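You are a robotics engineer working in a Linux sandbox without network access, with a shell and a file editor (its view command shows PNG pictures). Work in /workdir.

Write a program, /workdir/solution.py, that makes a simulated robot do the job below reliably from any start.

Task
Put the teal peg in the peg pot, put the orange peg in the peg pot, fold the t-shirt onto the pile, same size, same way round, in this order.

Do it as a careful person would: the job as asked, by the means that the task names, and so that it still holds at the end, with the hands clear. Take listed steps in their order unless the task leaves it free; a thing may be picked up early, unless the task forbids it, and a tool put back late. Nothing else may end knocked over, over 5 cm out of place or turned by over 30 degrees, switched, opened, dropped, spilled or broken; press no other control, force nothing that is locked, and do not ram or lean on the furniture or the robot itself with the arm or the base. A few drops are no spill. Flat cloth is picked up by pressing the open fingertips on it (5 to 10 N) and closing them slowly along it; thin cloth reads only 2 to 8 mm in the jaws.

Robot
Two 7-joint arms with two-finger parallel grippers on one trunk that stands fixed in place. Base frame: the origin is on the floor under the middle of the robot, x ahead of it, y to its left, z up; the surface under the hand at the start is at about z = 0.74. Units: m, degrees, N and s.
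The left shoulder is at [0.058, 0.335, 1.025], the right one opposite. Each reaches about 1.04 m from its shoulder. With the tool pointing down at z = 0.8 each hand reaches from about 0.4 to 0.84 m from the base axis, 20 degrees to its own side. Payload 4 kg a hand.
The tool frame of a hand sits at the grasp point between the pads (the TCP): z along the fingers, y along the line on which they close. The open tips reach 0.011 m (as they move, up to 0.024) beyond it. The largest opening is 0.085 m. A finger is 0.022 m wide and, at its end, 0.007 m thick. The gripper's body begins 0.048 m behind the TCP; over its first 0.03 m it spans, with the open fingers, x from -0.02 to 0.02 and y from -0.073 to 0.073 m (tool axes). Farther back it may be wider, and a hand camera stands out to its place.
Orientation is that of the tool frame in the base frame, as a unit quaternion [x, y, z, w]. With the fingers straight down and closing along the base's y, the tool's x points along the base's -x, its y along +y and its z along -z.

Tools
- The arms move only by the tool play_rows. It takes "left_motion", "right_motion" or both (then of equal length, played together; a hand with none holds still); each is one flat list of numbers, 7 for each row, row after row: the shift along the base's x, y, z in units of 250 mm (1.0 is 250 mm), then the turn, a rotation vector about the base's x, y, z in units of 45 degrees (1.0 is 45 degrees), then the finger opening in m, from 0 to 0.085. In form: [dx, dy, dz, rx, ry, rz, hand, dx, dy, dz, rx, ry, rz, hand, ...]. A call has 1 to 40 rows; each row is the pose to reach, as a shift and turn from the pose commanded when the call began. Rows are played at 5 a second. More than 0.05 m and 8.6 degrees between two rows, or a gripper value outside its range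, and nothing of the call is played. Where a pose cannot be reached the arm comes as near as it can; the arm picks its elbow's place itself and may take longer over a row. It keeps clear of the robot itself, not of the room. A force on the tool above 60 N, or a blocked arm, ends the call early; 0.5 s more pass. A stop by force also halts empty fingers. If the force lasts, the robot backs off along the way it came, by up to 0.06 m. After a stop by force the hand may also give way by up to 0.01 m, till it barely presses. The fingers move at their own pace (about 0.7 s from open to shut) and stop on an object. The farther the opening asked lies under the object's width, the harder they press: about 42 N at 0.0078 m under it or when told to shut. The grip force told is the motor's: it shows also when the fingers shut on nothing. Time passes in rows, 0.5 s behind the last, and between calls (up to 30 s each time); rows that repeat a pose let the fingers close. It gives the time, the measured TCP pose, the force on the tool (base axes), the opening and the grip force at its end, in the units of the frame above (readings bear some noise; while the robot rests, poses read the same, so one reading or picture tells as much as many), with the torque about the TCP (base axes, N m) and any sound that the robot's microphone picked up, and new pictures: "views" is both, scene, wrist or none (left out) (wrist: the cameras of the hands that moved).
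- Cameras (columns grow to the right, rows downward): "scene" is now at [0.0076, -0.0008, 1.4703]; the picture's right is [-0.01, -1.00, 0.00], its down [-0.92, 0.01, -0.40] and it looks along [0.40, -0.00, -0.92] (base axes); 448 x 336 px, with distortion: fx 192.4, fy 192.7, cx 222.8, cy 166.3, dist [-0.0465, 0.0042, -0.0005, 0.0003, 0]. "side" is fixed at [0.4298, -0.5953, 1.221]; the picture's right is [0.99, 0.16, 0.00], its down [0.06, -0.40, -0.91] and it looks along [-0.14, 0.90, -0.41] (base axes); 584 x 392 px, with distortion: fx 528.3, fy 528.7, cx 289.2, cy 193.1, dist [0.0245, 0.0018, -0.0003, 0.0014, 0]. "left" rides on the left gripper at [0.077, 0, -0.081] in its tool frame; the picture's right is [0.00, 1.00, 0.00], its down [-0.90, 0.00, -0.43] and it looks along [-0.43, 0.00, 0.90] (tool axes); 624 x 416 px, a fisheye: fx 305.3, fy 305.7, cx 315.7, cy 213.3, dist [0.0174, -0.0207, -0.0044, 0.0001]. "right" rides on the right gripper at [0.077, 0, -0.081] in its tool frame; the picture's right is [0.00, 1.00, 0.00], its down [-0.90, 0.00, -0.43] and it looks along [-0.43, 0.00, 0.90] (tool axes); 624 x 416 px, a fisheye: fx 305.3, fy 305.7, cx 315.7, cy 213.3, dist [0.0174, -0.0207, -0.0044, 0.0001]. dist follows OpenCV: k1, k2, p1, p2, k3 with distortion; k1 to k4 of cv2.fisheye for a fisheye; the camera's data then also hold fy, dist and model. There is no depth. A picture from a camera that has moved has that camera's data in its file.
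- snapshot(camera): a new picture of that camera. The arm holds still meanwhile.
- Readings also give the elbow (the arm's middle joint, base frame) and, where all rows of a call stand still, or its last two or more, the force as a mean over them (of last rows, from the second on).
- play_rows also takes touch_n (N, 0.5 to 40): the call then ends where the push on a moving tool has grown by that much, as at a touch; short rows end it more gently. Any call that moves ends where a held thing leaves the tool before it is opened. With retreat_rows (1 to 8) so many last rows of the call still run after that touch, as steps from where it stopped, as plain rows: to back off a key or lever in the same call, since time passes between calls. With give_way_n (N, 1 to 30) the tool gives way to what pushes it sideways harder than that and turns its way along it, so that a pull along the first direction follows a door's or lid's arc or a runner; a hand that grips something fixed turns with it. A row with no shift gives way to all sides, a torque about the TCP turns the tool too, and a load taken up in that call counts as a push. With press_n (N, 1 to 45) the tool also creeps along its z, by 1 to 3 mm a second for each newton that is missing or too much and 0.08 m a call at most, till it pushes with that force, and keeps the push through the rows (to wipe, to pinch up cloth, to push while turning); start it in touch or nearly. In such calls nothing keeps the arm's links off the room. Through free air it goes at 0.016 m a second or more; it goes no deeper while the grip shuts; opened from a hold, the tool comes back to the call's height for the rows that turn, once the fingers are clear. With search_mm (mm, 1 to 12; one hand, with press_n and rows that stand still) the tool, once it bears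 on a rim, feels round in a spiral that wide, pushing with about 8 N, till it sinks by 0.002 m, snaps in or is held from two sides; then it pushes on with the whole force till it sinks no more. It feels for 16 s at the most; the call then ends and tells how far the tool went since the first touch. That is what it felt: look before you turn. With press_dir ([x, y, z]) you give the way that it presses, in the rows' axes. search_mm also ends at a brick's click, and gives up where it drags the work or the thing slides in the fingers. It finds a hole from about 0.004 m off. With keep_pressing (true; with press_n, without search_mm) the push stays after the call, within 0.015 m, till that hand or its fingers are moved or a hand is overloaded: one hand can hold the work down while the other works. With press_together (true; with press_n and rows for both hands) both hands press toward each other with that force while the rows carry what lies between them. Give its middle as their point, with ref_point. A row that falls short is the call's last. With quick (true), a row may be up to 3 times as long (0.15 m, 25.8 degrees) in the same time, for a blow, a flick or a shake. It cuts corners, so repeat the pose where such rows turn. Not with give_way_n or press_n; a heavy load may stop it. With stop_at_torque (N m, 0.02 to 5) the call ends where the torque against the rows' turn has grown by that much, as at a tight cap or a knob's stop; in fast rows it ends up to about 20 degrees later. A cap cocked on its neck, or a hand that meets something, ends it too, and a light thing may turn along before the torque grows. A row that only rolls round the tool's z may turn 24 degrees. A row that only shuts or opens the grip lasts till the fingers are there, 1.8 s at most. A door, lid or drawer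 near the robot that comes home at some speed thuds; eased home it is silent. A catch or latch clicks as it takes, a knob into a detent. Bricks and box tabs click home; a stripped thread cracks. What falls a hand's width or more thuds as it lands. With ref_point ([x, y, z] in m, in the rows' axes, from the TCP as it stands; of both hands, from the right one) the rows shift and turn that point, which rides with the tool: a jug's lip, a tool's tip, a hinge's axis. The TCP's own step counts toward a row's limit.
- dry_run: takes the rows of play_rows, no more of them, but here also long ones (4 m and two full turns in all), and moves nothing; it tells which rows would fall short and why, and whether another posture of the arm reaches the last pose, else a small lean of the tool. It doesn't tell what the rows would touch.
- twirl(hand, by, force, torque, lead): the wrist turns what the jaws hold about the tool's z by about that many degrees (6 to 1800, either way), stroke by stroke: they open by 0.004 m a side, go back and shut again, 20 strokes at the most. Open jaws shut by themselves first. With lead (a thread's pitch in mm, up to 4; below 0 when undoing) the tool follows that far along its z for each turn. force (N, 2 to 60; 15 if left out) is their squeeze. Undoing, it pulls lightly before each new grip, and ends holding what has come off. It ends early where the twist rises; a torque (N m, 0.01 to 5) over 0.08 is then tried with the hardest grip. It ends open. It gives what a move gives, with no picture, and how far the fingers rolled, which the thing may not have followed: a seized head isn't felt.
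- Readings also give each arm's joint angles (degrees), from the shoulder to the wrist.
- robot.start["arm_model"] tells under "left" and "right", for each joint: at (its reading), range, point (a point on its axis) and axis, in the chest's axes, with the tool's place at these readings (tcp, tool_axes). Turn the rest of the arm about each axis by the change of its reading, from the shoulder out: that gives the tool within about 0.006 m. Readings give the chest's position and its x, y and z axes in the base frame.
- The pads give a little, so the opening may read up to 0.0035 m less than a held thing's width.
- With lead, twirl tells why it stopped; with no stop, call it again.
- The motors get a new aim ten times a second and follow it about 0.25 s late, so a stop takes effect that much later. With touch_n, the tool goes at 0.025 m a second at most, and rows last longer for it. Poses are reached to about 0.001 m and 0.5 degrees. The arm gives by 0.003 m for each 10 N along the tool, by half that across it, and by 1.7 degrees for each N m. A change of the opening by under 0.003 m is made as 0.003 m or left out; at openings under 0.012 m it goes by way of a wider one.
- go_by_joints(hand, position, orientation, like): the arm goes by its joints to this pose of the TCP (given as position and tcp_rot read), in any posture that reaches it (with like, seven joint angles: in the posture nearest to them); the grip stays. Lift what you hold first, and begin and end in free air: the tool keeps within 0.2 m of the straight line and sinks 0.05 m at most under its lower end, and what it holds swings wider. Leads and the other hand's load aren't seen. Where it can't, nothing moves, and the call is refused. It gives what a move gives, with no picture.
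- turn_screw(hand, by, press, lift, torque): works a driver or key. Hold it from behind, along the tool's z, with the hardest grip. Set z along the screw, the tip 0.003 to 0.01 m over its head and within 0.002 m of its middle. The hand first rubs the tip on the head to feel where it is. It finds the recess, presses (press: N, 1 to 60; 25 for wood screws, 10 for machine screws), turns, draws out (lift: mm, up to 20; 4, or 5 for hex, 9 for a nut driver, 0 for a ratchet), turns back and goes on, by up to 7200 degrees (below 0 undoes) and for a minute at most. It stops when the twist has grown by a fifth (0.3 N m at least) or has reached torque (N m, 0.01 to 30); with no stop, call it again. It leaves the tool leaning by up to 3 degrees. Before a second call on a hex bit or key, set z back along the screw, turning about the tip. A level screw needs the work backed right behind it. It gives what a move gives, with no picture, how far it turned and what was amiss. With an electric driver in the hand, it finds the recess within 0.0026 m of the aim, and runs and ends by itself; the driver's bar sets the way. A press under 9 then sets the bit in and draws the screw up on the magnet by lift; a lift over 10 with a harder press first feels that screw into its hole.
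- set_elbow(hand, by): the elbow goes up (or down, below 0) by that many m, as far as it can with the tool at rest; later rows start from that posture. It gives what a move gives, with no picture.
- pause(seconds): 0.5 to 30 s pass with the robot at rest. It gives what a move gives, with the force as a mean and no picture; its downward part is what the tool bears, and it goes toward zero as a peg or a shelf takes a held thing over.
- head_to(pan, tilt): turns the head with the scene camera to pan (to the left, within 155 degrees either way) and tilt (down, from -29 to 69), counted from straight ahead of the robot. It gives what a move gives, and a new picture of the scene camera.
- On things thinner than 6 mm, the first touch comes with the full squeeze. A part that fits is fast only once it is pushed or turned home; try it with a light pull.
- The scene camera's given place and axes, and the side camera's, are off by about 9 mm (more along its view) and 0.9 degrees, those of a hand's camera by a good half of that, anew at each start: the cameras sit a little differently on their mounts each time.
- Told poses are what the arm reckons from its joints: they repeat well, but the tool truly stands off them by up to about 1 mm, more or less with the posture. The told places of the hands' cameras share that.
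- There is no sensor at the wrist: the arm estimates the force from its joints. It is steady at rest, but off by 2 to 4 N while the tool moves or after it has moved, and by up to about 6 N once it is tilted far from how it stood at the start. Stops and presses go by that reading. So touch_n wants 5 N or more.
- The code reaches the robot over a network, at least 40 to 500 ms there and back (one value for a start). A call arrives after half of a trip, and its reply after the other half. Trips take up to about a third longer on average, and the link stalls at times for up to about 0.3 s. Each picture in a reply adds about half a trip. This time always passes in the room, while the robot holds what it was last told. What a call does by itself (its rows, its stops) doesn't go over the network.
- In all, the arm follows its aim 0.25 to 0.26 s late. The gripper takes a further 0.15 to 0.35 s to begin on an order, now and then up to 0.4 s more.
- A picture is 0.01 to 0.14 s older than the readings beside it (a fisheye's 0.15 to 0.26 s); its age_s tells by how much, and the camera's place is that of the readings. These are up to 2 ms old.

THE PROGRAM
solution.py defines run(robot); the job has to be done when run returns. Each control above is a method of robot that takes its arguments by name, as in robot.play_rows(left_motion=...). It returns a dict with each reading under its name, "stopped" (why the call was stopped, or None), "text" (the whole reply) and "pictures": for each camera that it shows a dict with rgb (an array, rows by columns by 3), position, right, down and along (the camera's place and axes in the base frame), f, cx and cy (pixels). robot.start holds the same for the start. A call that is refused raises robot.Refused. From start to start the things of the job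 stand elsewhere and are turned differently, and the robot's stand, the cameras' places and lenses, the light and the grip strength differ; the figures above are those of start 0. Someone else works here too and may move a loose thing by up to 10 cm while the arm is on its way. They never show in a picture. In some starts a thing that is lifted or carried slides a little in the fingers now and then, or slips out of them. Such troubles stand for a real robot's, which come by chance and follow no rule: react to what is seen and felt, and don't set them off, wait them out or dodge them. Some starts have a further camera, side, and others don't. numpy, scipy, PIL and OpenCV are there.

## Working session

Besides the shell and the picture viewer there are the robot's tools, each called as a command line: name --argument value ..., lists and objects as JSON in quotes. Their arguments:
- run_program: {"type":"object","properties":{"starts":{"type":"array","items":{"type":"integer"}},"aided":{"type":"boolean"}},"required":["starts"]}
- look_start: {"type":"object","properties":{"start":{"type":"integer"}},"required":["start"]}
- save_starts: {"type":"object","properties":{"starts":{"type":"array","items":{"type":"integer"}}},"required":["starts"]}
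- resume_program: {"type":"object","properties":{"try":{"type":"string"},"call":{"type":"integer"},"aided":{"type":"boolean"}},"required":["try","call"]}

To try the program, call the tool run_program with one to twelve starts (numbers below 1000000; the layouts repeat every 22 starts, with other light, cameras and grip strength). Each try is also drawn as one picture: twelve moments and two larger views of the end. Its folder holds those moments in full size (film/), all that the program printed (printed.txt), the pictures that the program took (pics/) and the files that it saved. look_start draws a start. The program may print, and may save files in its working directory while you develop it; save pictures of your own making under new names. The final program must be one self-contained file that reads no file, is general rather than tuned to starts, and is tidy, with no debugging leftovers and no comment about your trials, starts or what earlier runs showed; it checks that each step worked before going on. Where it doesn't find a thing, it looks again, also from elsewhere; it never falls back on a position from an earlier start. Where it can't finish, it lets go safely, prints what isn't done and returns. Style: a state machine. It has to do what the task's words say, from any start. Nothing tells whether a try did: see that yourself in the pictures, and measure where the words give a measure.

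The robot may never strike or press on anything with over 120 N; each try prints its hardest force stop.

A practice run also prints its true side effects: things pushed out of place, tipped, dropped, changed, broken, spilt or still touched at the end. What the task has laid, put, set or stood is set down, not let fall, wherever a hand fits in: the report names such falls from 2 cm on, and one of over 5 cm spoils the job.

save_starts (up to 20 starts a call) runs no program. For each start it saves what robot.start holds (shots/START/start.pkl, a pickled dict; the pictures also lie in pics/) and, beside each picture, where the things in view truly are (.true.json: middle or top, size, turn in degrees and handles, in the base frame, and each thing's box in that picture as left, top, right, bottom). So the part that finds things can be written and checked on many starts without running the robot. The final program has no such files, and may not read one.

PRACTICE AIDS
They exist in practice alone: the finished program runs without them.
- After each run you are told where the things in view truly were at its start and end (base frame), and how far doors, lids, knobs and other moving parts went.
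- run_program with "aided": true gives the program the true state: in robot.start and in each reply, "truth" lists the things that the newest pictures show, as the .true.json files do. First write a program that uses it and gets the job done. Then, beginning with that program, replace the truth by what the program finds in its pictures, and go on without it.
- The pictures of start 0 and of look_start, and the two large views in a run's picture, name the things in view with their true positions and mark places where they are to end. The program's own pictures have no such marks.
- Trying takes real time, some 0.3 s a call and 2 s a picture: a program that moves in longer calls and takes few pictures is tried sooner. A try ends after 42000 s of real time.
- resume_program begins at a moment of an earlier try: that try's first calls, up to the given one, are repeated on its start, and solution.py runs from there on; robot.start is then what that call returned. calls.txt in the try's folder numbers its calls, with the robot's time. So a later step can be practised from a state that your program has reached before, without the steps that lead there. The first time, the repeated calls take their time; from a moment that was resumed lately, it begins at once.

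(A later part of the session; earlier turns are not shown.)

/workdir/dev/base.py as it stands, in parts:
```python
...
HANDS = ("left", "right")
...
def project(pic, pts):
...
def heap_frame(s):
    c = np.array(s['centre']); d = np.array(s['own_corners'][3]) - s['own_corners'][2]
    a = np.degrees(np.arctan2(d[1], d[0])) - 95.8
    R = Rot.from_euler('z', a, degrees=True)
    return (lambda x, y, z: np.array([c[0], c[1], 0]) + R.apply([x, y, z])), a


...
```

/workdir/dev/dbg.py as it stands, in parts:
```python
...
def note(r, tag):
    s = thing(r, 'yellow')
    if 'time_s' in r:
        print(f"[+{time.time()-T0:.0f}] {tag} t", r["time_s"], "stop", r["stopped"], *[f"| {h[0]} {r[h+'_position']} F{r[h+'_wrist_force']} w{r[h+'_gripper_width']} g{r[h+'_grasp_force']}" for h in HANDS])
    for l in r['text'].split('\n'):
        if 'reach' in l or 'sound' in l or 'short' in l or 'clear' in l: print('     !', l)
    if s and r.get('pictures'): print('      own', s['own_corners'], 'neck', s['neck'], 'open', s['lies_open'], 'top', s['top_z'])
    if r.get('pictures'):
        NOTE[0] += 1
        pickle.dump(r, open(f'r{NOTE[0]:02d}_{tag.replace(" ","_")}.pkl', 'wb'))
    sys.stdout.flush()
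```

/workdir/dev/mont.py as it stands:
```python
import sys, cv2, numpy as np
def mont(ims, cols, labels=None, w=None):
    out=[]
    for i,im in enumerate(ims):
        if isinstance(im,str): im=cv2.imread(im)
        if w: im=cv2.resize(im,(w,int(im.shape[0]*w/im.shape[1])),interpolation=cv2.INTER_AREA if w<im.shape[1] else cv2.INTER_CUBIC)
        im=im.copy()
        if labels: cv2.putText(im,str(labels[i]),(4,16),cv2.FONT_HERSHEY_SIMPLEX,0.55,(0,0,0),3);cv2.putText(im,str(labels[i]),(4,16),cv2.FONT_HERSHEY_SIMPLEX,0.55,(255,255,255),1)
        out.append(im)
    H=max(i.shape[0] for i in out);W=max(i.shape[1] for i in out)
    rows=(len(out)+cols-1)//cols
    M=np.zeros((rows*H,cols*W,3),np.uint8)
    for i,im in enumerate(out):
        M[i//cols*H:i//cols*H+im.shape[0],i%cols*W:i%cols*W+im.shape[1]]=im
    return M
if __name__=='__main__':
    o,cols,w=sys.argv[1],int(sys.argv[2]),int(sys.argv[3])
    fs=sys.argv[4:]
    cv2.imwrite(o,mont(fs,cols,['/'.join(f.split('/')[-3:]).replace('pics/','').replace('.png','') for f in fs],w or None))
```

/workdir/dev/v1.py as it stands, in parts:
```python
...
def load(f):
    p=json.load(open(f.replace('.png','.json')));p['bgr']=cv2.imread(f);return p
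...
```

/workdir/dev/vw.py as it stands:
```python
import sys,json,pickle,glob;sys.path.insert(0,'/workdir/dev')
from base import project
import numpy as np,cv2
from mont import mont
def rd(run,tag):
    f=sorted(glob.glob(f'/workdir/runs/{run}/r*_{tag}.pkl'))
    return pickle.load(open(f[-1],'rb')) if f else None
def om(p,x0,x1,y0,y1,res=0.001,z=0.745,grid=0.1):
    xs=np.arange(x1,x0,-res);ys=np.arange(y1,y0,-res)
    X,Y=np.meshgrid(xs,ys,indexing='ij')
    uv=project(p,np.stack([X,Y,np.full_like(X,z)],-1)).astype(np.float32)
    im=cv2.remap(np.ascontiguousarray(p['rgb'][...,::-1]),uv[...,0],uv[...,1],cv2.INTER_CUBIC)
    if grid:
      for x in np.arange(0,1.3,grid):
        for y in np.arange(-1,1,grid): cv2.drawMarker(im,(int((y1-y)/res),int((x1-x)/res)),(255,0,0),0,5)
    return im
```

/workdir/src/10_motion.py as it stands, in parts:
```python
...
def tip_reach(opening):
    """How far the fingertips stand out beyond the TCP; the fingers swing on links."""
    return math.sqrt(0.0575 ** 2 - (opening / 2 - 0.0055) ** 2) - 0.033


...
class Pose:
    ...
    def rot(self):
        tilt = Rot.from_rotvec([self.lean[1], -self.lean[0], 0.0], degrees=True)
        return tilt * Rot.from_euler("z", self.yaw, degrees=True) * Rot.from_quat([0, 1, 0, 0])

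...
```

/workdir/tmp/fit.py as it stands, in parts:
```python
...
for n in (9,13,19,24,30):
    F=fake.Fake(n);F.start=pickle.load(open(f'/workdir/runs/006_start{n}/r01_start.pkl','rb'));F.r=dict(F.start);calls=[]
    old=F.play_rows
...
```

View /workdir/tmp/a.png

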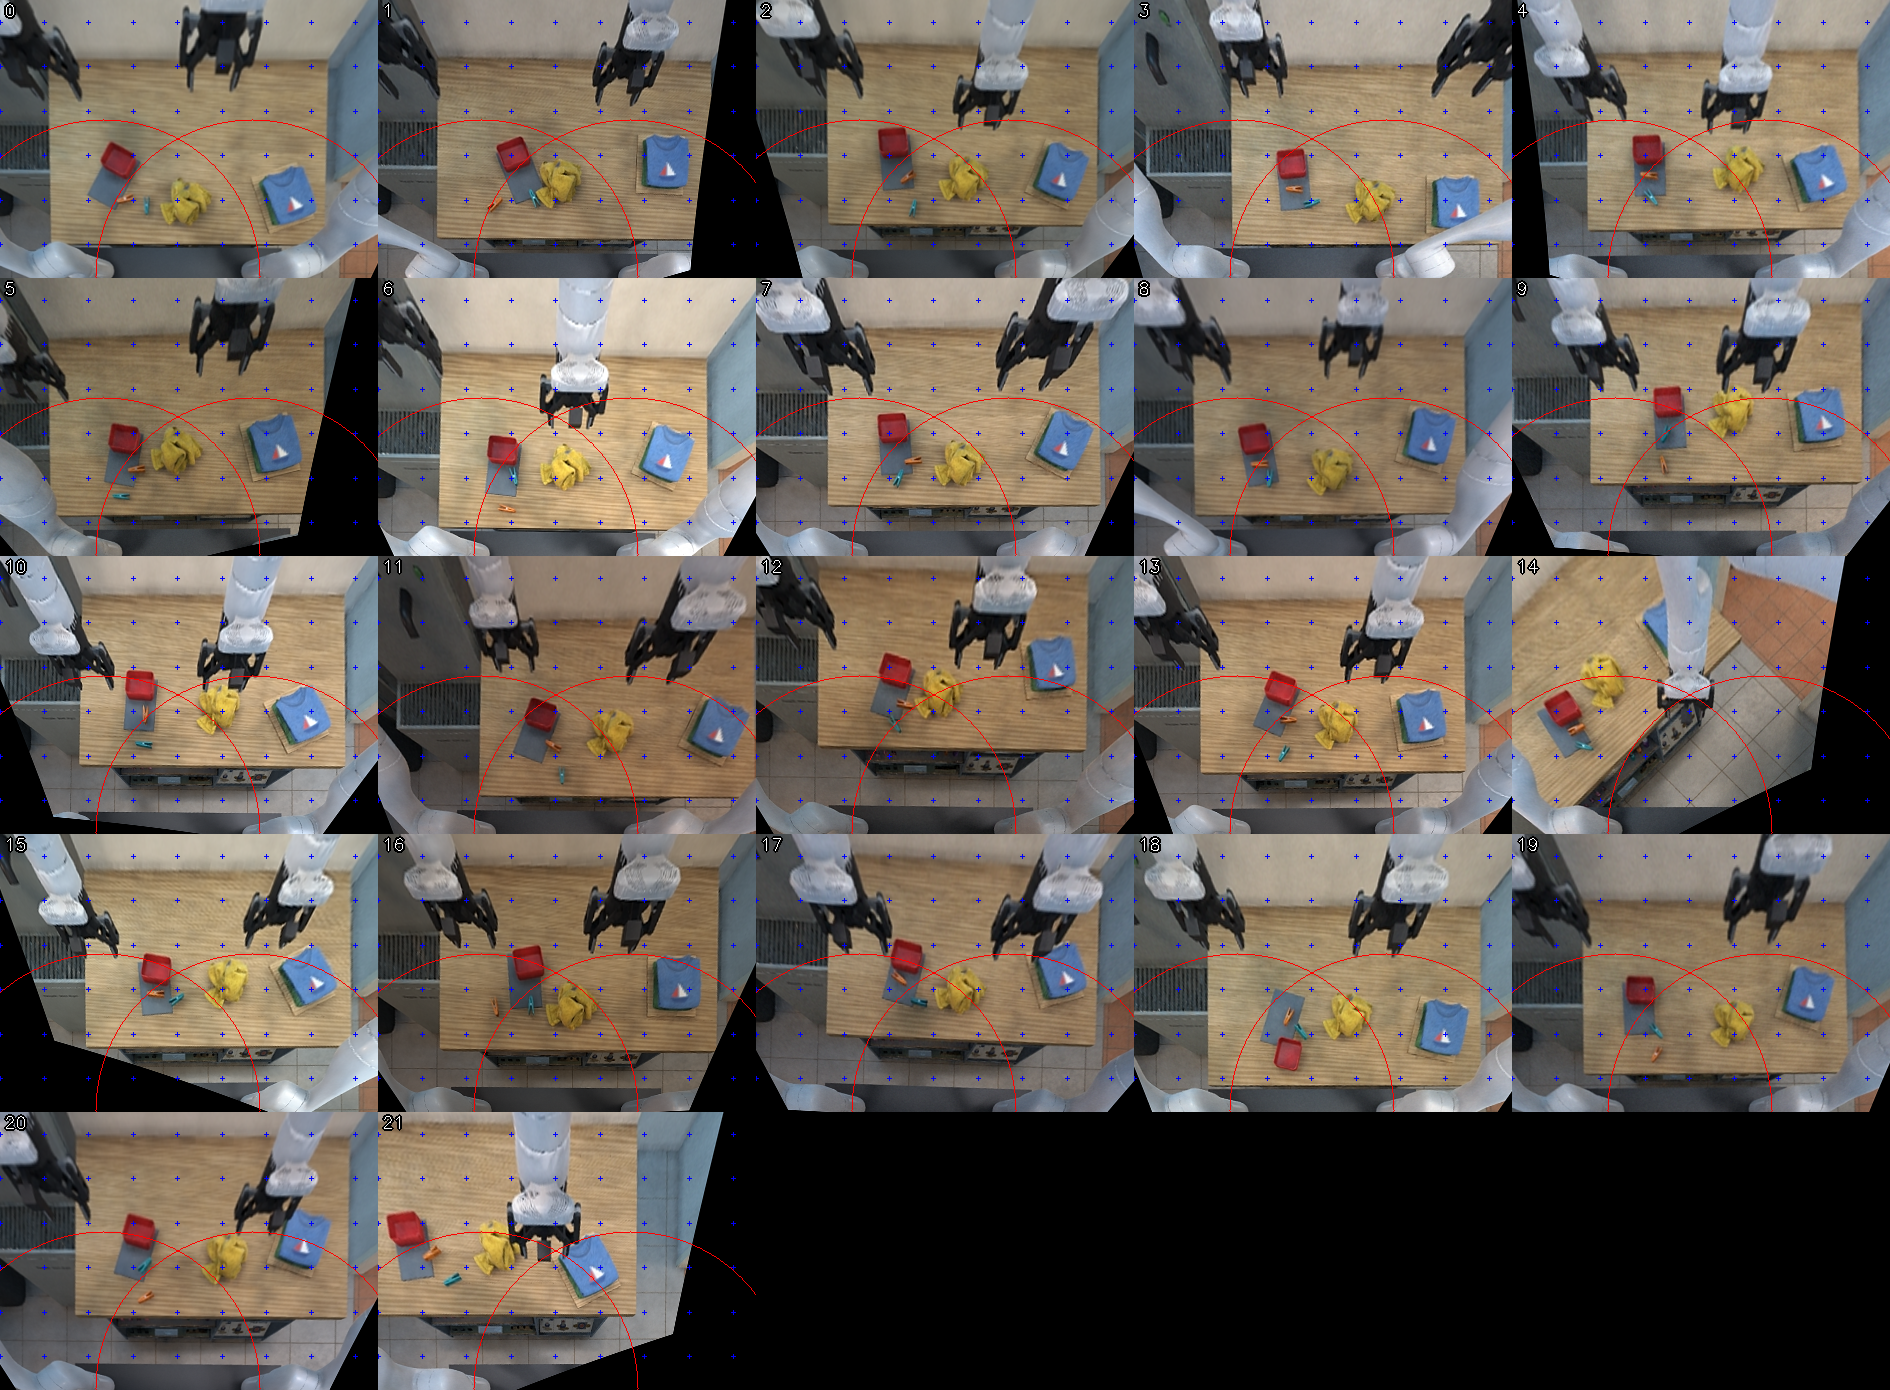

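```bash
cd /workdir && cat > tmp/col.py <<'E'
import sys;sys.path.insert(0,'/workdir/dev')
from vw import *
import collections
np.set_printoptions(precision=2,suppress=True,linewidth=200)
rows=[]
def logs(rgb):
    L=np.log(rgb.astype(np.float32)+4);return np.stack([L[...,0]-L[...,1],L[...,2]-L[...,1],L[...,1]],-1)
tiles=[]
for n in (0,2,6,7,8,9,13,19,24,28,29,30):
    for tag,c in(('sv3','left'),('sv3','right'),('sv4','right'),('head','scene')):
        r=rd(f'006_start{n}',tag);p=r['pictures'][c]
        T={t['name']:t for tg in('sv4','sv3','head','start') for t in rd(f'006_start{n}',tg)['truth'] if 'centre' in t}
        hc=np.array(T['yellow t-shirt']['centre'])
        im=om(p,hc[0]-.1,hc[0]+.3,hc[1]-.3,hc[1]+.3,res=0.002,grid=0)[...,::-1]
        L=logs(im)[im.sum(-1)>60];w=np.median(L,0)
        A=logs(cv2.GaussianBlur(p['rgb'],(0,0),0.7))-w
        out=[]
        for k,dz in(('yellow t-shirt',0.04),('teal peg',.008),('orange peg',.008),('peg pot',-0.015),('peg mat',0.003),('folded blue t-shirt',.01)):
            t=T.get(k)
            if not t: out.append(None);continue
            a=np.radians(t.get('yaw',0));off={'teal peg':0.015,'orange peg':0.015,'folded blue t-shirt':0.07}.get(k,0)
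            uv=project(p,np.array(t['centre'])+[off*np.cos(a),off*np.sin(a),dz]).round().astype(int)
            out.append(A[uv[1],uv[0]] if 0<=uv[0]<A.shape[1] and 0<=uv[1]<A.shape[0] else None)
        if c!='scene':
            H,_,_=np.histogram2d(A[...,0].ravel(),A[...,1].ravel(),bins=150,range=[[-1.8,1.8],[-1.8,1.8]])
            rows.append(H)
        print(n,tag,c,'wood',w,'|',*out)
H=np.log1p(sum(rows));im=cv2.resize((H/H.max()*255).astype(np.uint8),(900,900),interpolation=cv2.INTER_NEAREST);im=cv2.applyColorMap(im,cv2.COLORMAP_JET)
for v in np.arange(-1.5,1.6,.5):
    k=int((v+1.8)/3.6*900);cv2.line(im,(k,0),(k,900),(255,255,255));cv2.line(im,(0,k),(900,k),(255,255,255));cv2.putText(im,f'b{v}',(k,12),0,.45,(255,255,255));cv2.putText(im,f'r{v}',(0,k),0,.45,(255,255,255))
cv2.imwrite('/workdir/tmp/a.png',im)
E
python3 tmp/col.py | cut -c1-200
```

```text
0 sv3 left wood [ 0.09 -0.23  4.91] | [-0.07 -0.08 -0.39] [-0.96  0.38 -0.25] [ 0.55 -1.02 -1.57] [ 0.7   0.36 -0.67] [-0.26  0.36 -0.44] None
0 sv3 right wood [ 0.17 -0.31  4.96] | [-0.03 -0.53  0.02] [-1.3   0.37 -0.78] [ 0.37 -0.42 -0.47] [ 0.99  0.36 -0.95] [-0.23  0.37 -0.49] [-0.25  0.44 -0.05]
0 sv4 right wood [ 0.17 -0.31  5.04] | [ 0.   -0.53 -0.15] [-0.5   0.28 -0.21] None None None [-0.48  0.59 -0.12]
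0 head scene wood [ 0.12 -0.25  4.97] | [-0.01 -0.49  0.18] [-0.9   0.36 -0.01] [ 0.08 -0.01 -0.36] [ 0.85  0.38 -0.89] [-0.27  0.39 -0.25] [-0.49  0.61 -0.22]
2 sv3 left wood [ 0.19 -0.33  4.84] | [-0.02 -0.6   0.05] [-0.26  0.18 -0.36] [ 0.26 -0.15 -0.99] [ 0.69  0.37 -0.66] [-0.21  0.34 -0.53] None
2 sv3 right wood [ 0.05 -0.23  5.01] | [-0.04 -0.59  0.07] [-0.35  0.23 -0.67] [ 0.31 -0.35 -0.18] [ 0.95  0.35 -1.  ] [-0.22  0.35 -0.54] [-0.41  0.56 -0.02]
2 sv4 right wood [ 0.05 -0.24  4.98] | [-0.01 -0.58  0.01] [-0.41  0.19 -0.29] None None None [-0.5   0.62 -0.09]
2 head scene wood [ 0.14 -0.28  4.84] | [-0.03 -0.45  0.09] [-0.43  0.26 -0.29] [ 0.31 -0.17 -0.65] [ 1.    0.32 -0.97] [-0.23  0.35 -0.3 ] [-0.12  0.26 -0.11]
6 sv3 left wood [ 0.16 -0.25  5.19] | [-0.04 -0.51  0.13] [-1.17  0.42 -0.75] [ 0.3  -0.38 -0.23] [ 0.65  0.36 -0.77] [-0.23  0.36 -0.76] None
6 sv3 right wood [ 0.16 -0.24  5.14] | [-0.01 -0.6   0.08] [-1.01  0.36 -0.38] [ 0.26 -0.32 -0.33] [ 0.89  0.3  -1.03] [-0.25  0.37 -0.69] [-0.27  0.43 -0.02]
6 sv4 right wood [ 0.17 -0.25  5.16] | [ 0.   -0.62 -0.05] [-0.43  0.3   0.01] [ 0.16 -0.19 -0.1 ] None None [-0.51  0.59 -0.12]
6 head scene wood [ 0.15 -0.27  5.18] | [ 0.01 -0.52  0.17] [-0.56  0.34 -0.43] [ 0.09 -0.04  0.05] [ 0.89  0.35 -0.86] [-0.2   0.31 -0.6 ] [-0.25  0.4  -0.11]
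7 sv3 left wood [ 0.14 -0.22  5.09] | [-0.02 -0.27 -0.08] [-0.85  0.29 -0.1 ] [ 0.3  -0.24 -0.16] [ 0.64  0.34 -0.59] [-0.19  0.3  -0.64] None
7 sv3 right wood [ 0.15 -0.24  5.07] | [-0.03 -0.58  0.08] [-0.68  0.27 -0.66] [ 0.34 -0.41 -0.86] [ 0.96  0.34 -1.01] [-0.19  0.35 -0.6 ] [-0.44  0.56 -0.09]
7 sv4 right wood [ 0.15 -0.25  5.08] | [-0.01 -0.57 -0.08] None [ 0.33 -0.47 -0.77] None None [-0.5   0.59 -0.08]
7 head scene wood [ 0.15 -0.25  5.01] | [ 0.12 -1.16 -0.9 ] [-0.63  0.24 -0.34] [ 0.36 -0.38 -0.4 ] [ 0.95  0.34 -0.88] [-0.21  0.33 -0.43] [-0.34  0.49 -0.09]
8 sv3 left wood [ 0.14 -0.23  4.84] | [-0.03 -0.48 -0.28] [-0.95  0.36 -0.12] [ 0.12  0.12 -1.23] [ 0.77  0.35 -0.78] [-0.21  0.33 -0.75] None
8 sv3 right wood [ 0.15 -0.23  5.03] | [-0.05 -0.55  0.02] [-1.23  0.34 -0.73] [ 0.29 -0.07 -1.14] [ 0.93  0.32 -0.99] [-0.18  0.36 -0.65] [-0.45  0.59 -0.14]
8 sv4 right wood [ 0.16 -0.25  4.99] | [-0.   -0.65  0.12] None None None None [-0.5   0.62 -0.15]
8 head scene wood [ 0.16 -0.25  4.84] | [-0.01 -0.53  0.09] [-0.9   0.36 -0.07] [ 0.33 -0.25 -0.46] [ 0.93  0.35 -0.87] [ 0.03  0.19 -0.51] [-0.33  0.52 -0.18]
9 sv3 left wood [ 0.13 -0.21  5.01] | [-0.05 -0.51  0.11] [-0.7   0.33  0.1 ] [ 0.26 -0.32 -0.04] [ 0.58  0.35 -0.56] [-0.2   0.32 -0.5 ] None
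9 sv3 right wood [ 0.11 -0.21  5.08] | [-0.05 -0.55  0.14] [-0.2   0.23  0.12] [ 0.12 -0.14 -0.09] [ 0.87  0.32 -0.92] [-0.22  0.33 -0.46] [-0.42  0.53 -0.04]
9 sv4 right wood [ 0.11 -0.21  5.12] | [-0.01 -0.53  0.13] [-0.4   0.33 -0.07] [ 0.07 -0.07 -0.01] [ 0.96  0.25 -0.89] [-0.22  0.31 -0.45] [-0.49  0.56 -0.09]
9 head scene wood [ 0.14 -0.25  5.  ] | [-0.01 -0.55  0.18] [-0.65  0.37 -0.08] [ 0.19 -0.15 -0.19] [ 0.96  0.39 -1.01] [-0.17  0.34 -0.63] [-0.48  0.58 -0.12]
13 sv3 left wood [ 0.19 -0.3   5.  ] | [-0.03 -0.3  -0.03] [-0.51  0.24 -1.09] [ 0.35 -0.28 -0.73] [ 0.69  0.33 -0.59] [-0.19  0.31 -0.55] None
13 sv3 right wood [ 0.11 -0.25  4.93] | [-0.04 -0.57  0.16] [-1.64  0.4  -0.84] [ 0.23 -0.08 -0.52] [ 0.94  0.34 -0.98] [-0.24  0.34 -0.48] [-0.48  0.58  0.05]
13 sv4 right wood [ 0.12 -0.26  4.87] | [ 0.01 -0.64  0.24] [-0.81  0.32 -0.3 ] None None None [-0.52  0.64 -0.11]
13 head scene wood [ 0.2  -0.3   4.98] | [-0.01 -0.5   0.18] [-0.77  0.29 -0.25] [ 0.48 -0.33 -0.82] [ 0.95  0.37 -0.93] [-0.2   0.37 -0.58] [-0.17  0.33  0.  ]
19 sv3 left wood [ 0.18 -0.28  5.  ] | [-0.02 -0.46  0.04] [-1.36  0.39 -1.74] [ 0.71 -1.42 -1.5 ] [ 0.62  0.38 -0.69] [-0.22  0.35 -0.68] None
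19 sv3 right wood [ 0.16 -0.27  4.87] | [-0.06 -0.44 -0.11] [-1.07  0.36 -0.19] [ 0.62 -1.57 -1.23] [ 1.06  0.36 -1.11] [-0.17  0.34 -0.79] [-0.47  0.59 -0.06]
19 sv4 right wood [ 0.16 -0.28  4.88] | [-0.02 -0.51  0.02] [-0.92  0.35 -0.16] [ 0.45 -0.69 -0.55] None None [-0.5   0.61 -0.15]
19 head scene wood [ 0.15 -0.27  4.84] | [ 0.02 -0.65 -0.14] [-0.22  0.21 -0.09] [ 0.3  -0.28 -0.44] [ 0.99  0.37 -0.99] [-0.21  0.34 -0.57] [-0.02  0.03  0.08]
24 sv3 left wood [ 0.12 -0.27  5.01] | [-0.04 -0.53  0.05] [-1.17  0.29 -1.32] [ 0.48 -1.18 -1.48] [ 0.68  0.35 -0.71] [-0.21  0.35 -0.6 ] None
24 sv3 right wood [ 0.13 -0.27  5.15] | [-0.01 -0.62  0.1 ] [-0.52  0.26 -0.34] [ 0.34 -0.43 -0.27] [ 0.93  0.34 -0.99] [-0.2   0.33 -0.59] [-0.17  0.32 -0.01]
24 sv4 right wood [ 0.14 -0.28  5.09] | [ 0.02 -0.61  0.11] [-0.87  0.29 -0.35] [ 0.21 -0.22  0.04] None None [-0.51  0.58 -0.12]
24 head scene wood [ 0.19 -0.32  5.15] | [ 0.06 -0.71 -0.49] [-0.21  0.12 -0.2 ] [ 0.41 -0.52 -0.49] [ 0.93  0.36 -0.92] [-0.22  0.34 -0.45] [-0.46  0.57 -0.1 ]
28 sv3 left wood [ 0.1  -0.2   5.13] | [-0.02 -0.51  0.12] [-1.11  0.41 -0.94] [ 0.2  -0.22 -0.19] [ 0.72  0.34 -0.83] [-0.25  0.34 -0.69] None
28 sv3 right wood [ 0.15 -0.22  5.18] | [-0.06 -0.38 -0.21] [-0.83  0.32 -0.23] [ 0.34 -0.45 -0.3 ] [ 0.86  0.26 -0.91] [-0.18  0.34 -0.89] [-0.46  0.56 -0.06]
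28 sv4 right wood [ 0.15 -0.23  5.09] | [ 0.   -0.61 -0.01] [-0.67  0.25 -0.17] [ 0.4  -0.63 -0.67] None None [-0.53  0.61 -0.16]
28 head scene wood [ 0.18 -0.24  5.11] | [ 0.01 -0.59  0.05] [-0.19  0.28 -0.57] [ 0.01  0.01 -0.01] [ 0.84  0.35 -0.86] [ 1.07  0.27 -1.47] [-0.48  0.58 -0.17]
29 sv3 left wood [ 0.15 -0.27  4.89] | [-0.03 -0.52  0.07] [-0.45  0.18 -0.85] [ 0.37 -0.33 -1.2 ] [ 0.64  0.35 -0.59] [-0.19  0.34 -0.6 ] None
29 sv3 right wood [ 0.15 -0.26  4.98] | [-0.04 -0.45 -0.07] [-0.79  0.31 -0.16] [ 0.37 -0.4  -0.86] [ 0.98  0.32 -1.03] [-0.16  0.31 -0.82] [-0.25  0.42  0.05]
29 sv4 right wood [ 0.15 -0.27  4.93] | [-0.   -0.55 -0.14] None [ 0.31 -0.29 -0.33] None None [-0.49  0.6  -0.04]
29 head scene wood [ 0.17 -0.3   5.  ] | [ 0.01 -0.66  0.12] [-0.46  0.26 -0.14] [ 0.13 -0.07 -0.48] [ 1.04  0.25 -1.15] [-0.25  0.35 -0.26] [-0.47  0.61 -0.16]
30 sv3 left wood [ 0.15 -0.27  4.97] | [-0.03 -0.3   0.02] [-0.92  0.49 -1.36] [ 0.05  0.22 -1.26] [ 0.72  0.37 -0.74] [-0.22  0.33 -0.74] None
30 sv3 right wood [ 0.14 -0.25  5.  ] | [-0.05 -0.51  0.05] [-1.04  0.37 -0.39] [ 0.52 -0.55 -0.79] [ 1.04  0.34 -1.05] [-0.19  0.32 -0.78] [-0.44  0.57 -0.06]
30 sv4 right wood [ 0.15 -0.26  4.95] | [-0.02 -0.51  0.11] None None None None [-0.5   0.61 -0.16]
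30 head scene wood [ 0.16 -0.29  4.96] | [-0.01 -0.52  0.17] [-0.75  0.35 -0.4 ] [ 0.19 -0.   -0.24] [ 0.92  0.39 -0.9 ] [-0.17  0.32 -0.62] [-0.43  0.57 -0.1 ]
```

View /workdir/tmp/a.png

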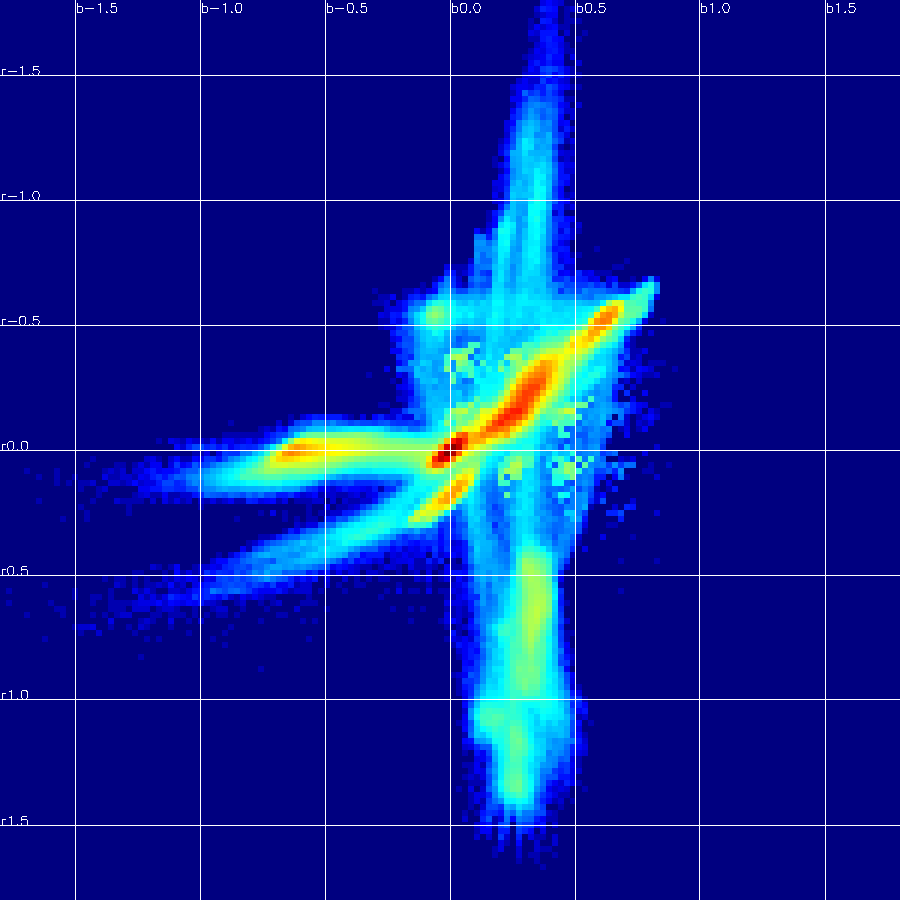

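```bash
cd /workdir && python3 - <<'E'
import sys;sys.path.insert(0,'dev')
from vw import *
from base import heap_frame
ims=[];L=[]
for n in (2,9,13,19,24,28,30,6):
    r=rd(f'006_start{n}','sv3');p=r['pictures']['right'];s=[t for t in r['truth'] if 'yellow' in t['name']][0];F,a=heap_frame(s);c=F(0,0,0)
    im=om(p,c[0]-.16,c[0]+.16,c[1]-.16,c[1]+.16,res=0.0007,grid=0)
    px=lambda q:(int((c[1]+.16-q[1])/.0007),int((c[0]+.16-q[0])/.0007))
    for q in s['own_corners']: cv2.circle(im,px(q),4,(255,0,0),2)
    cv2.circle(im,px(s['neck']),4,(255,255,0),2)
    for q in(F(-0.008,0.095,0),F(0.038,-0.092,0)): cv2.drawMarker(im,px(q),(0,0,255),0,12,2)
    cv2.drawMarker(im,px(p['position']),(255,0,255),1,12,2)
    ims.append(im);L.append(f'{n} a={a:.0f}')
cv2.imwrite('tmp/a.png',mont(ims,4,L))
for n in range(22):
    T=[t for f in glob.glob(f'shots/{n}/pics/*.true.json') for t in json.load(open(f))['things'] if 'yellow' in t['name']]
    print(n,round(heap_frame(T[0])[1]),end='; ')
E
```

```text
0 4; 1 26; 2 6; 3 9; 4 -3; 5 -7; 6 -9; 7 5; 8 22; 9 24; 10 31; 11 24; 12 12; 13 28; 14 61; 15 28; 16 -4; 17 -4; 18 12; 19 28; 20 23; 21 21; 
```

View /workdir/tmp/a.png

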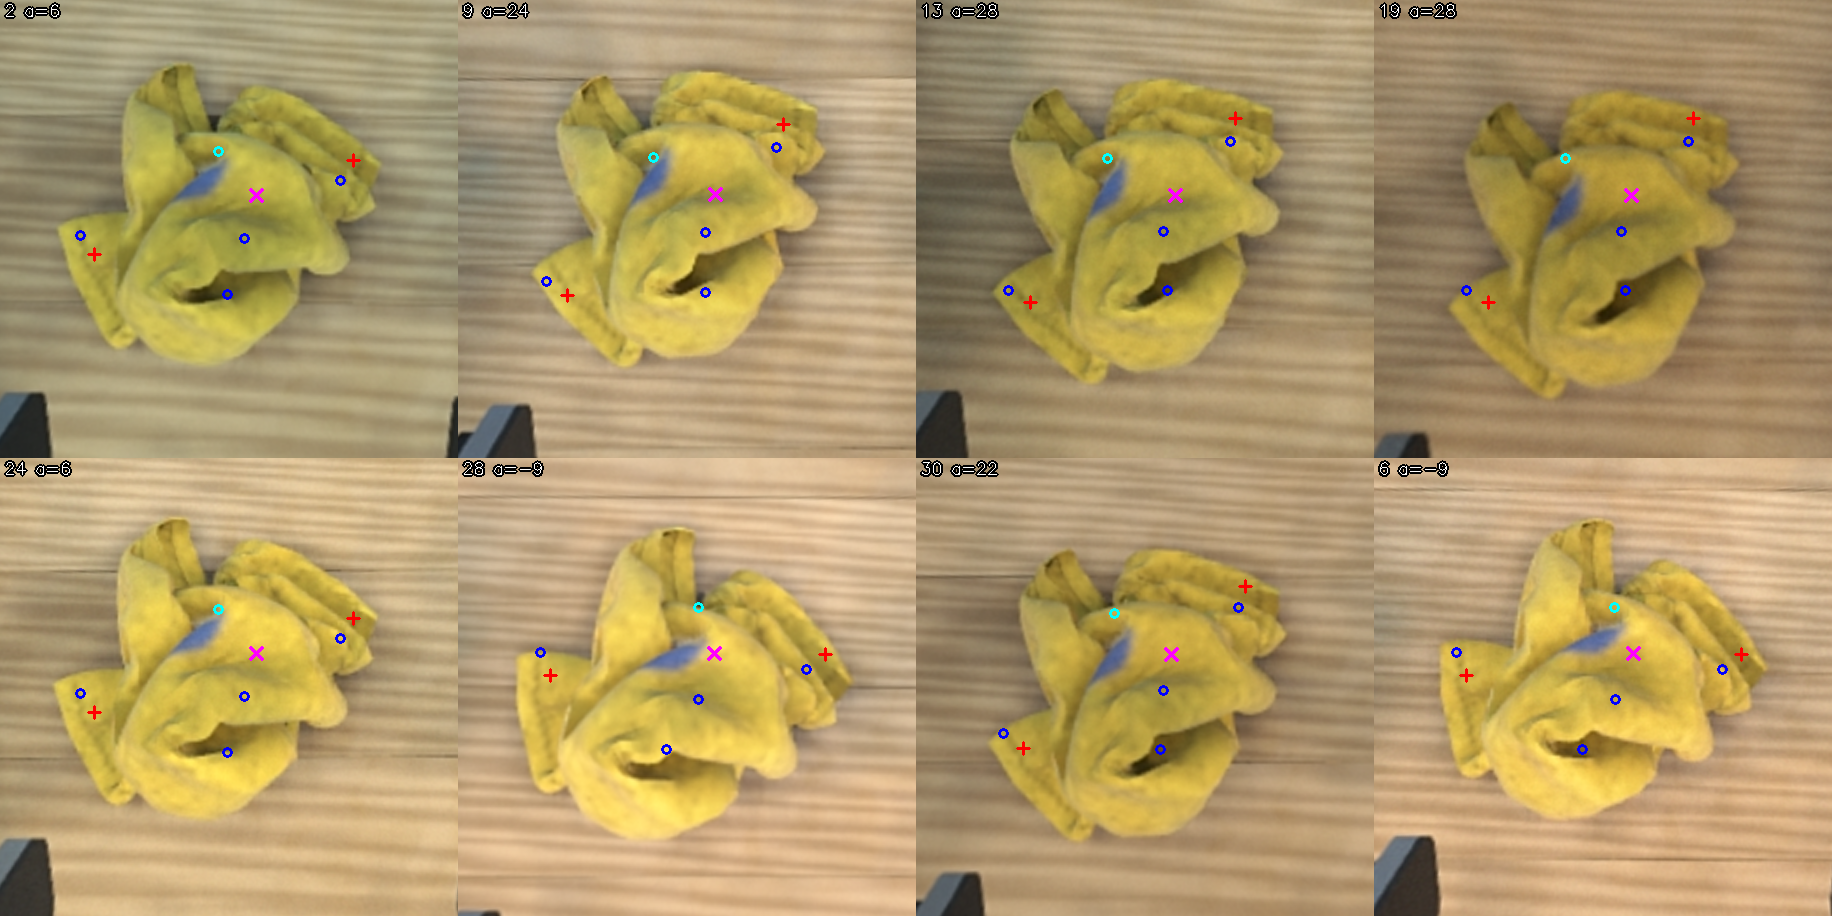

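```bash
cd /workdir && cat > src/20_vision.py <<'E'


# ---------------------------------------------------------------- pictures

TABLE = 0.74
WOOD_TINT = np.array([0.14, -0.26])
FINGER_WIDTH, FINGER_THICKNESS = 0.022, 0.007

# Colours by log(red / green) and log(blue / green), both counted from the table's wood.
COLOURS = {
    "wood": lambda r, b: (abs(r) < 0.075) & (abs(b) < 0.09),
    "yellow": lambda r, b: (b < -0.24) & (r > -0.2) & (r < 0.06 - 0.2 * b),
    "orange": lambda r, b: (b < -0.14) & (r > 0.08 - 0.25 * b) & (r < 0.32 - 0.6 * b),
    "red": lambda r, b: (r > 0.3) & (b > 0.1),
    "teal": lambda r, b: (r < -0.5) & (b > 0.12) & (b < 0.2 - 0.25 * r),
    "blue": lambda r, b: (r < -0.3) & (b > 0.42) & (r > -0.9),
    "green": lambda r, b: (r < -0.35) & (b < 0.1),
}


class Photo:
    """A picture and its camera, whose place is corrected by `offset` (in the picture's axes)."""

    def __init__(self, picture, offset=np.zeros(3)):
        self.data = picture
        self.axes = np.array([picture["right"], picture["down"], picture["along"]], float)
        self.position = np.array(picture["position"]) + offset @ self.axes
        self.rgb = cv2.GaussianBlur(picture["rgb"].astype(np.float32), (0, 0), 0.7)
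        logs = np.log(self.rgb + 4)
        tint = logs[..., [0, 2]] - logs[..., [1]]
        wood = WOOD_TINT
        for spread in (0.14, 0.08, 0.05):
            near = (np.linalg.norm(tint - wood, axis=-1) < spread) & (self.rgb[..., 1] > 70)
            if near.sum() > 500:
                wood = np.median(tint[near], axis=0)
        self.layers = np.dstack([tint - wood, self.rgb.max(axis=-1)]).astype(np.float32)

    def project(self, points):
        """The pixels at which points of the base frame show."""
        x, y, z = np.moveaxis((np.asarray(points, float) - self.position) @ self.axes.T, -1, 0)
        k = self.data["dist"]
        if self.data["model"] == "fisheye":
            radius = np.hypot(x, y) + 1e-12
            angle = np.minimum(np.arctan2(radius, z), 1.5)
            scale = angle * np.polyval([*k[::-1], 1], angle ** 2) / radius
            u, v = x * scale, y * scale
        else:
            x, y = x / np.maximum(z, 1e-3), y / np.maximum(z, 1e-3)
            square = np.minimum(x * x + y * y, 4.0)
            scale = np.polyval([k[4], k[1], k[0], 1], square)
            u = x * scale + 2 * k[2] * x * y + k[3] * (square + 2 * x * x)
            v = y * scale + 2 * k[3] * x * y + k[2] * (square + 2 * y * y)
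        return np.stack([self.data["f"] * u + self.data["cx"], self.data["fy"] * v + self.data["cy"]], -1)


def mount_offset(picture, pose, opening):
    """How far a hand's camera sits from its told place, judged by the fingertips that it shows."""
    photo = Photo(picture)
    tip, front = tip_reach(opening), FINGER_WIDTH / 2
    edges = []
    for side in (1, -1):
        inner, outer = side * opening / 2, side * (opening / 2 + FINGER_THICKNESS)
        corners = np.array([[front, outer, tip - 0.02], [front, outer, tip], [front, inner, tip],
                            [-front, inner, tip], [-front, inner, tip - 0.015]])[::side]
        edges += [np.linspace(a, b, 12)[1:-1] for a, b in zip(corners, corners[1:])]
    points = pose.pos + pose.rot.apply(np.concatenate(edges))
    along = np.repeat(np.diff(photo.project(points).reshape(-1, 10, 2)[:, [0, -1]], axis=1)[:, 0], 10, axis=0)
    outward = along[:, ::-1] * [-1, 1] / np.linalg.norm(along, axis=1, keepdims=True)
    light = np.log(photo.rgb[..., 0] + 30)

    def contrast(offsets, gap):
        pixels = photo.project(points - (offsets @ photo.axes)[..., None, :])
        outside, inside = (ndimage.map_coordinates(light, np.moveaxis((pixels + s * outward)[..., ::-1], -1, 0),
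                                                   order=1, mode="nearest") for s in (gap, -gap))
        return np.clip(outside - inside, -0.4, 0.6).mean(axis=-1)

    best = np.zeros(3)
    for span, count, gap in ((0.014, 29, 3.0), (0.002, 11, 1.5), (0.0004, 7, 1.0)):
        steps = np.linspace(-span, span, count)
        offsets = best + np.stack(np.meshgrid(steps, steps, steps), -1).reshape(-1, 3)
        scores = contrast(offsets, gap)
        best = offsets[scores.argmax()]
    return best, scores.max()
E
cat > dev/lib.py <<'E'
import sys,glob,pickle,json,time
sys.path.insert(0,'/workdir/dev')
for _f in sorted(glob.glob('/workdir/src/*.py')): exec(compile(open(_f).read(),_f,'exec'))
from vw import rd,om
from mont import mont
from base import heap_frame
np.set_printoptions(precision=3,suppress=True,linewidth=200)
class P_:
    def __init__(s,r,h): s.pos=np.array(r[h+'_position']); s.rot=Rot.from_quat(r[h+'_tcp_rot'])
def truth(r,name):
    for t in r.get('truth') or []:
        if name in t['name'] and 'centre' in t: return t
E
cat > tmp/cal.py <<'E'
exec(open('/workdir/dev/lib.py').read())
ims=[]
for n in (0,2,9,13,19,24):
  for h in HANDS:
    out=[]
    for tag in('sv3','sv4','sleeve_above','lay2'):
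        r=rd(f'006_start{n}',tag);p=r['pictures'][h];t=time.time()
        o,sc=mount_offset(p,P_(r,h),r[h+'_gripper_width']);out.append(f'{(o*1000).round(1)} {sc:.2f}')
        if tag in('sv3','sleeve_above') and n in(0,2,19):
            ph=Photo(p,o);w=r[h+'_gripper_width'];tip=tip_reach(w);im=cv2.resize(p['rgb'][...,::-1],None,fx=3,fy=3,interpolation=cv2.INTER_CUBIC)
            for s in(1,-1):
                c=np.array([[.011,s*(w/2+.007),tip-.02],[.011,s*(w/2+.007),tip],[.011,s*w/2,tip],[-.011,s*w/2,tip],[-.011,s*w/2,tip-.015]]);P=P_(r,h)
                cv2.polylines(im,[((ph.project(P.pos+P.rot.apply(c))+.5)*3).astype(np.int32)],False,(0,0,255))
            ims.append(im[690:1140,450:1400])
    print(n,h,*out,round(time.time()-t,2))
cv2.imwrite('/workdir/tmp/a.png',mont(ims[:8],2))
E
python3 tmp/cal.py
```

```text
0 left [-3.   0.4  9.1] 0.22 [-2.5 -5.1  4.6] 0.21 [-2.3 -0.9  9.3] 0.25 [-2.1 -0.6  8.6] 0.25 0.24
0 right [ -4.5  -5.8 -10.9] 0.19 [-2.7 -4.9 -5. ] 0.25 [-1.7 -4.4 -3.4] 0.23 [-1.9 -3.9 -3.4] 0.20 0.24
2 left [-6.9  1.5 -4.8] 0.26 [-7.7 -4.7 -7.4] 0.15 [-6.9  0.7 -4.9] 0.24 [-7.1  1.  -3.7] 0.26 0.23
2 right [ 2.  -0.3 -3.8] 0.28 [ 1.7 -0.5 -4.2] 0.29 [ 1.9  0.  -2.9] 0.24 [ 2.3  0.1 -3.5] 0.35 0.23
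9 left [-7.4 -6.4 -3.4] 0.27 [-7.5 -3.8 -3.7] 0.21 [-7.5 -6.7 -3.4] 0.26 [ 5.9 -1.3 -7.6] 0.21 0.23
9 right [-3.7 -1.8 -3.6] 0.28 [-3.9 -1.7 -3.2] 0.28 [-3.7 -2.  -2.9] 0.25 [-3.7  1.2 -2.4] 0.26 0.22
13 left [ 0.9 -3.8  2.8] 0.25 [-1.8 -5.5 -1.4] 0.17 [ 0.4 -3.7  3.9] 0.24 [  3.9  -1.8 -13. ] 0.19 0.25
13 right [-0.9  1.1  3. ] 0.26 [-0.6  1.7  3.6] 0.24 [-0.5  1.5  3.4] 0.24 [ -3.1   0.7 -10.5] 0.25 0.24
19 left [0.  0.1 0.3] 0.27 [-2.8 -1.5 -3.8] 0.18 [0.1 0.1 1.9] 0.29 [-0.1  0.3  1.5] 0.36 0.22
19 right [-2.6 -6.5  1.6] 0.23 [-2.  -6.3  2.3] 0.27 [-2.3 -6.1  3.4] 0.17 [-2.5 -6.9  2.7] 0.29 0.24
24 left [ 1.3 -2.3  7.6] 0.24 [ -6.1 -13.7  -8.5] 0.13 [ 0.6 -1.7  8.3] 0.25 [  1.7  -6.  -16.4] 0.22 0.22
24 right [0.5 3.7 0. ] 0.23 [ 0.7  3.3 -0.1] 0.27 [0.4 3.1 0.6] 0.25 [ -1.8   1.9 -12.9] 0.22 0.23
```

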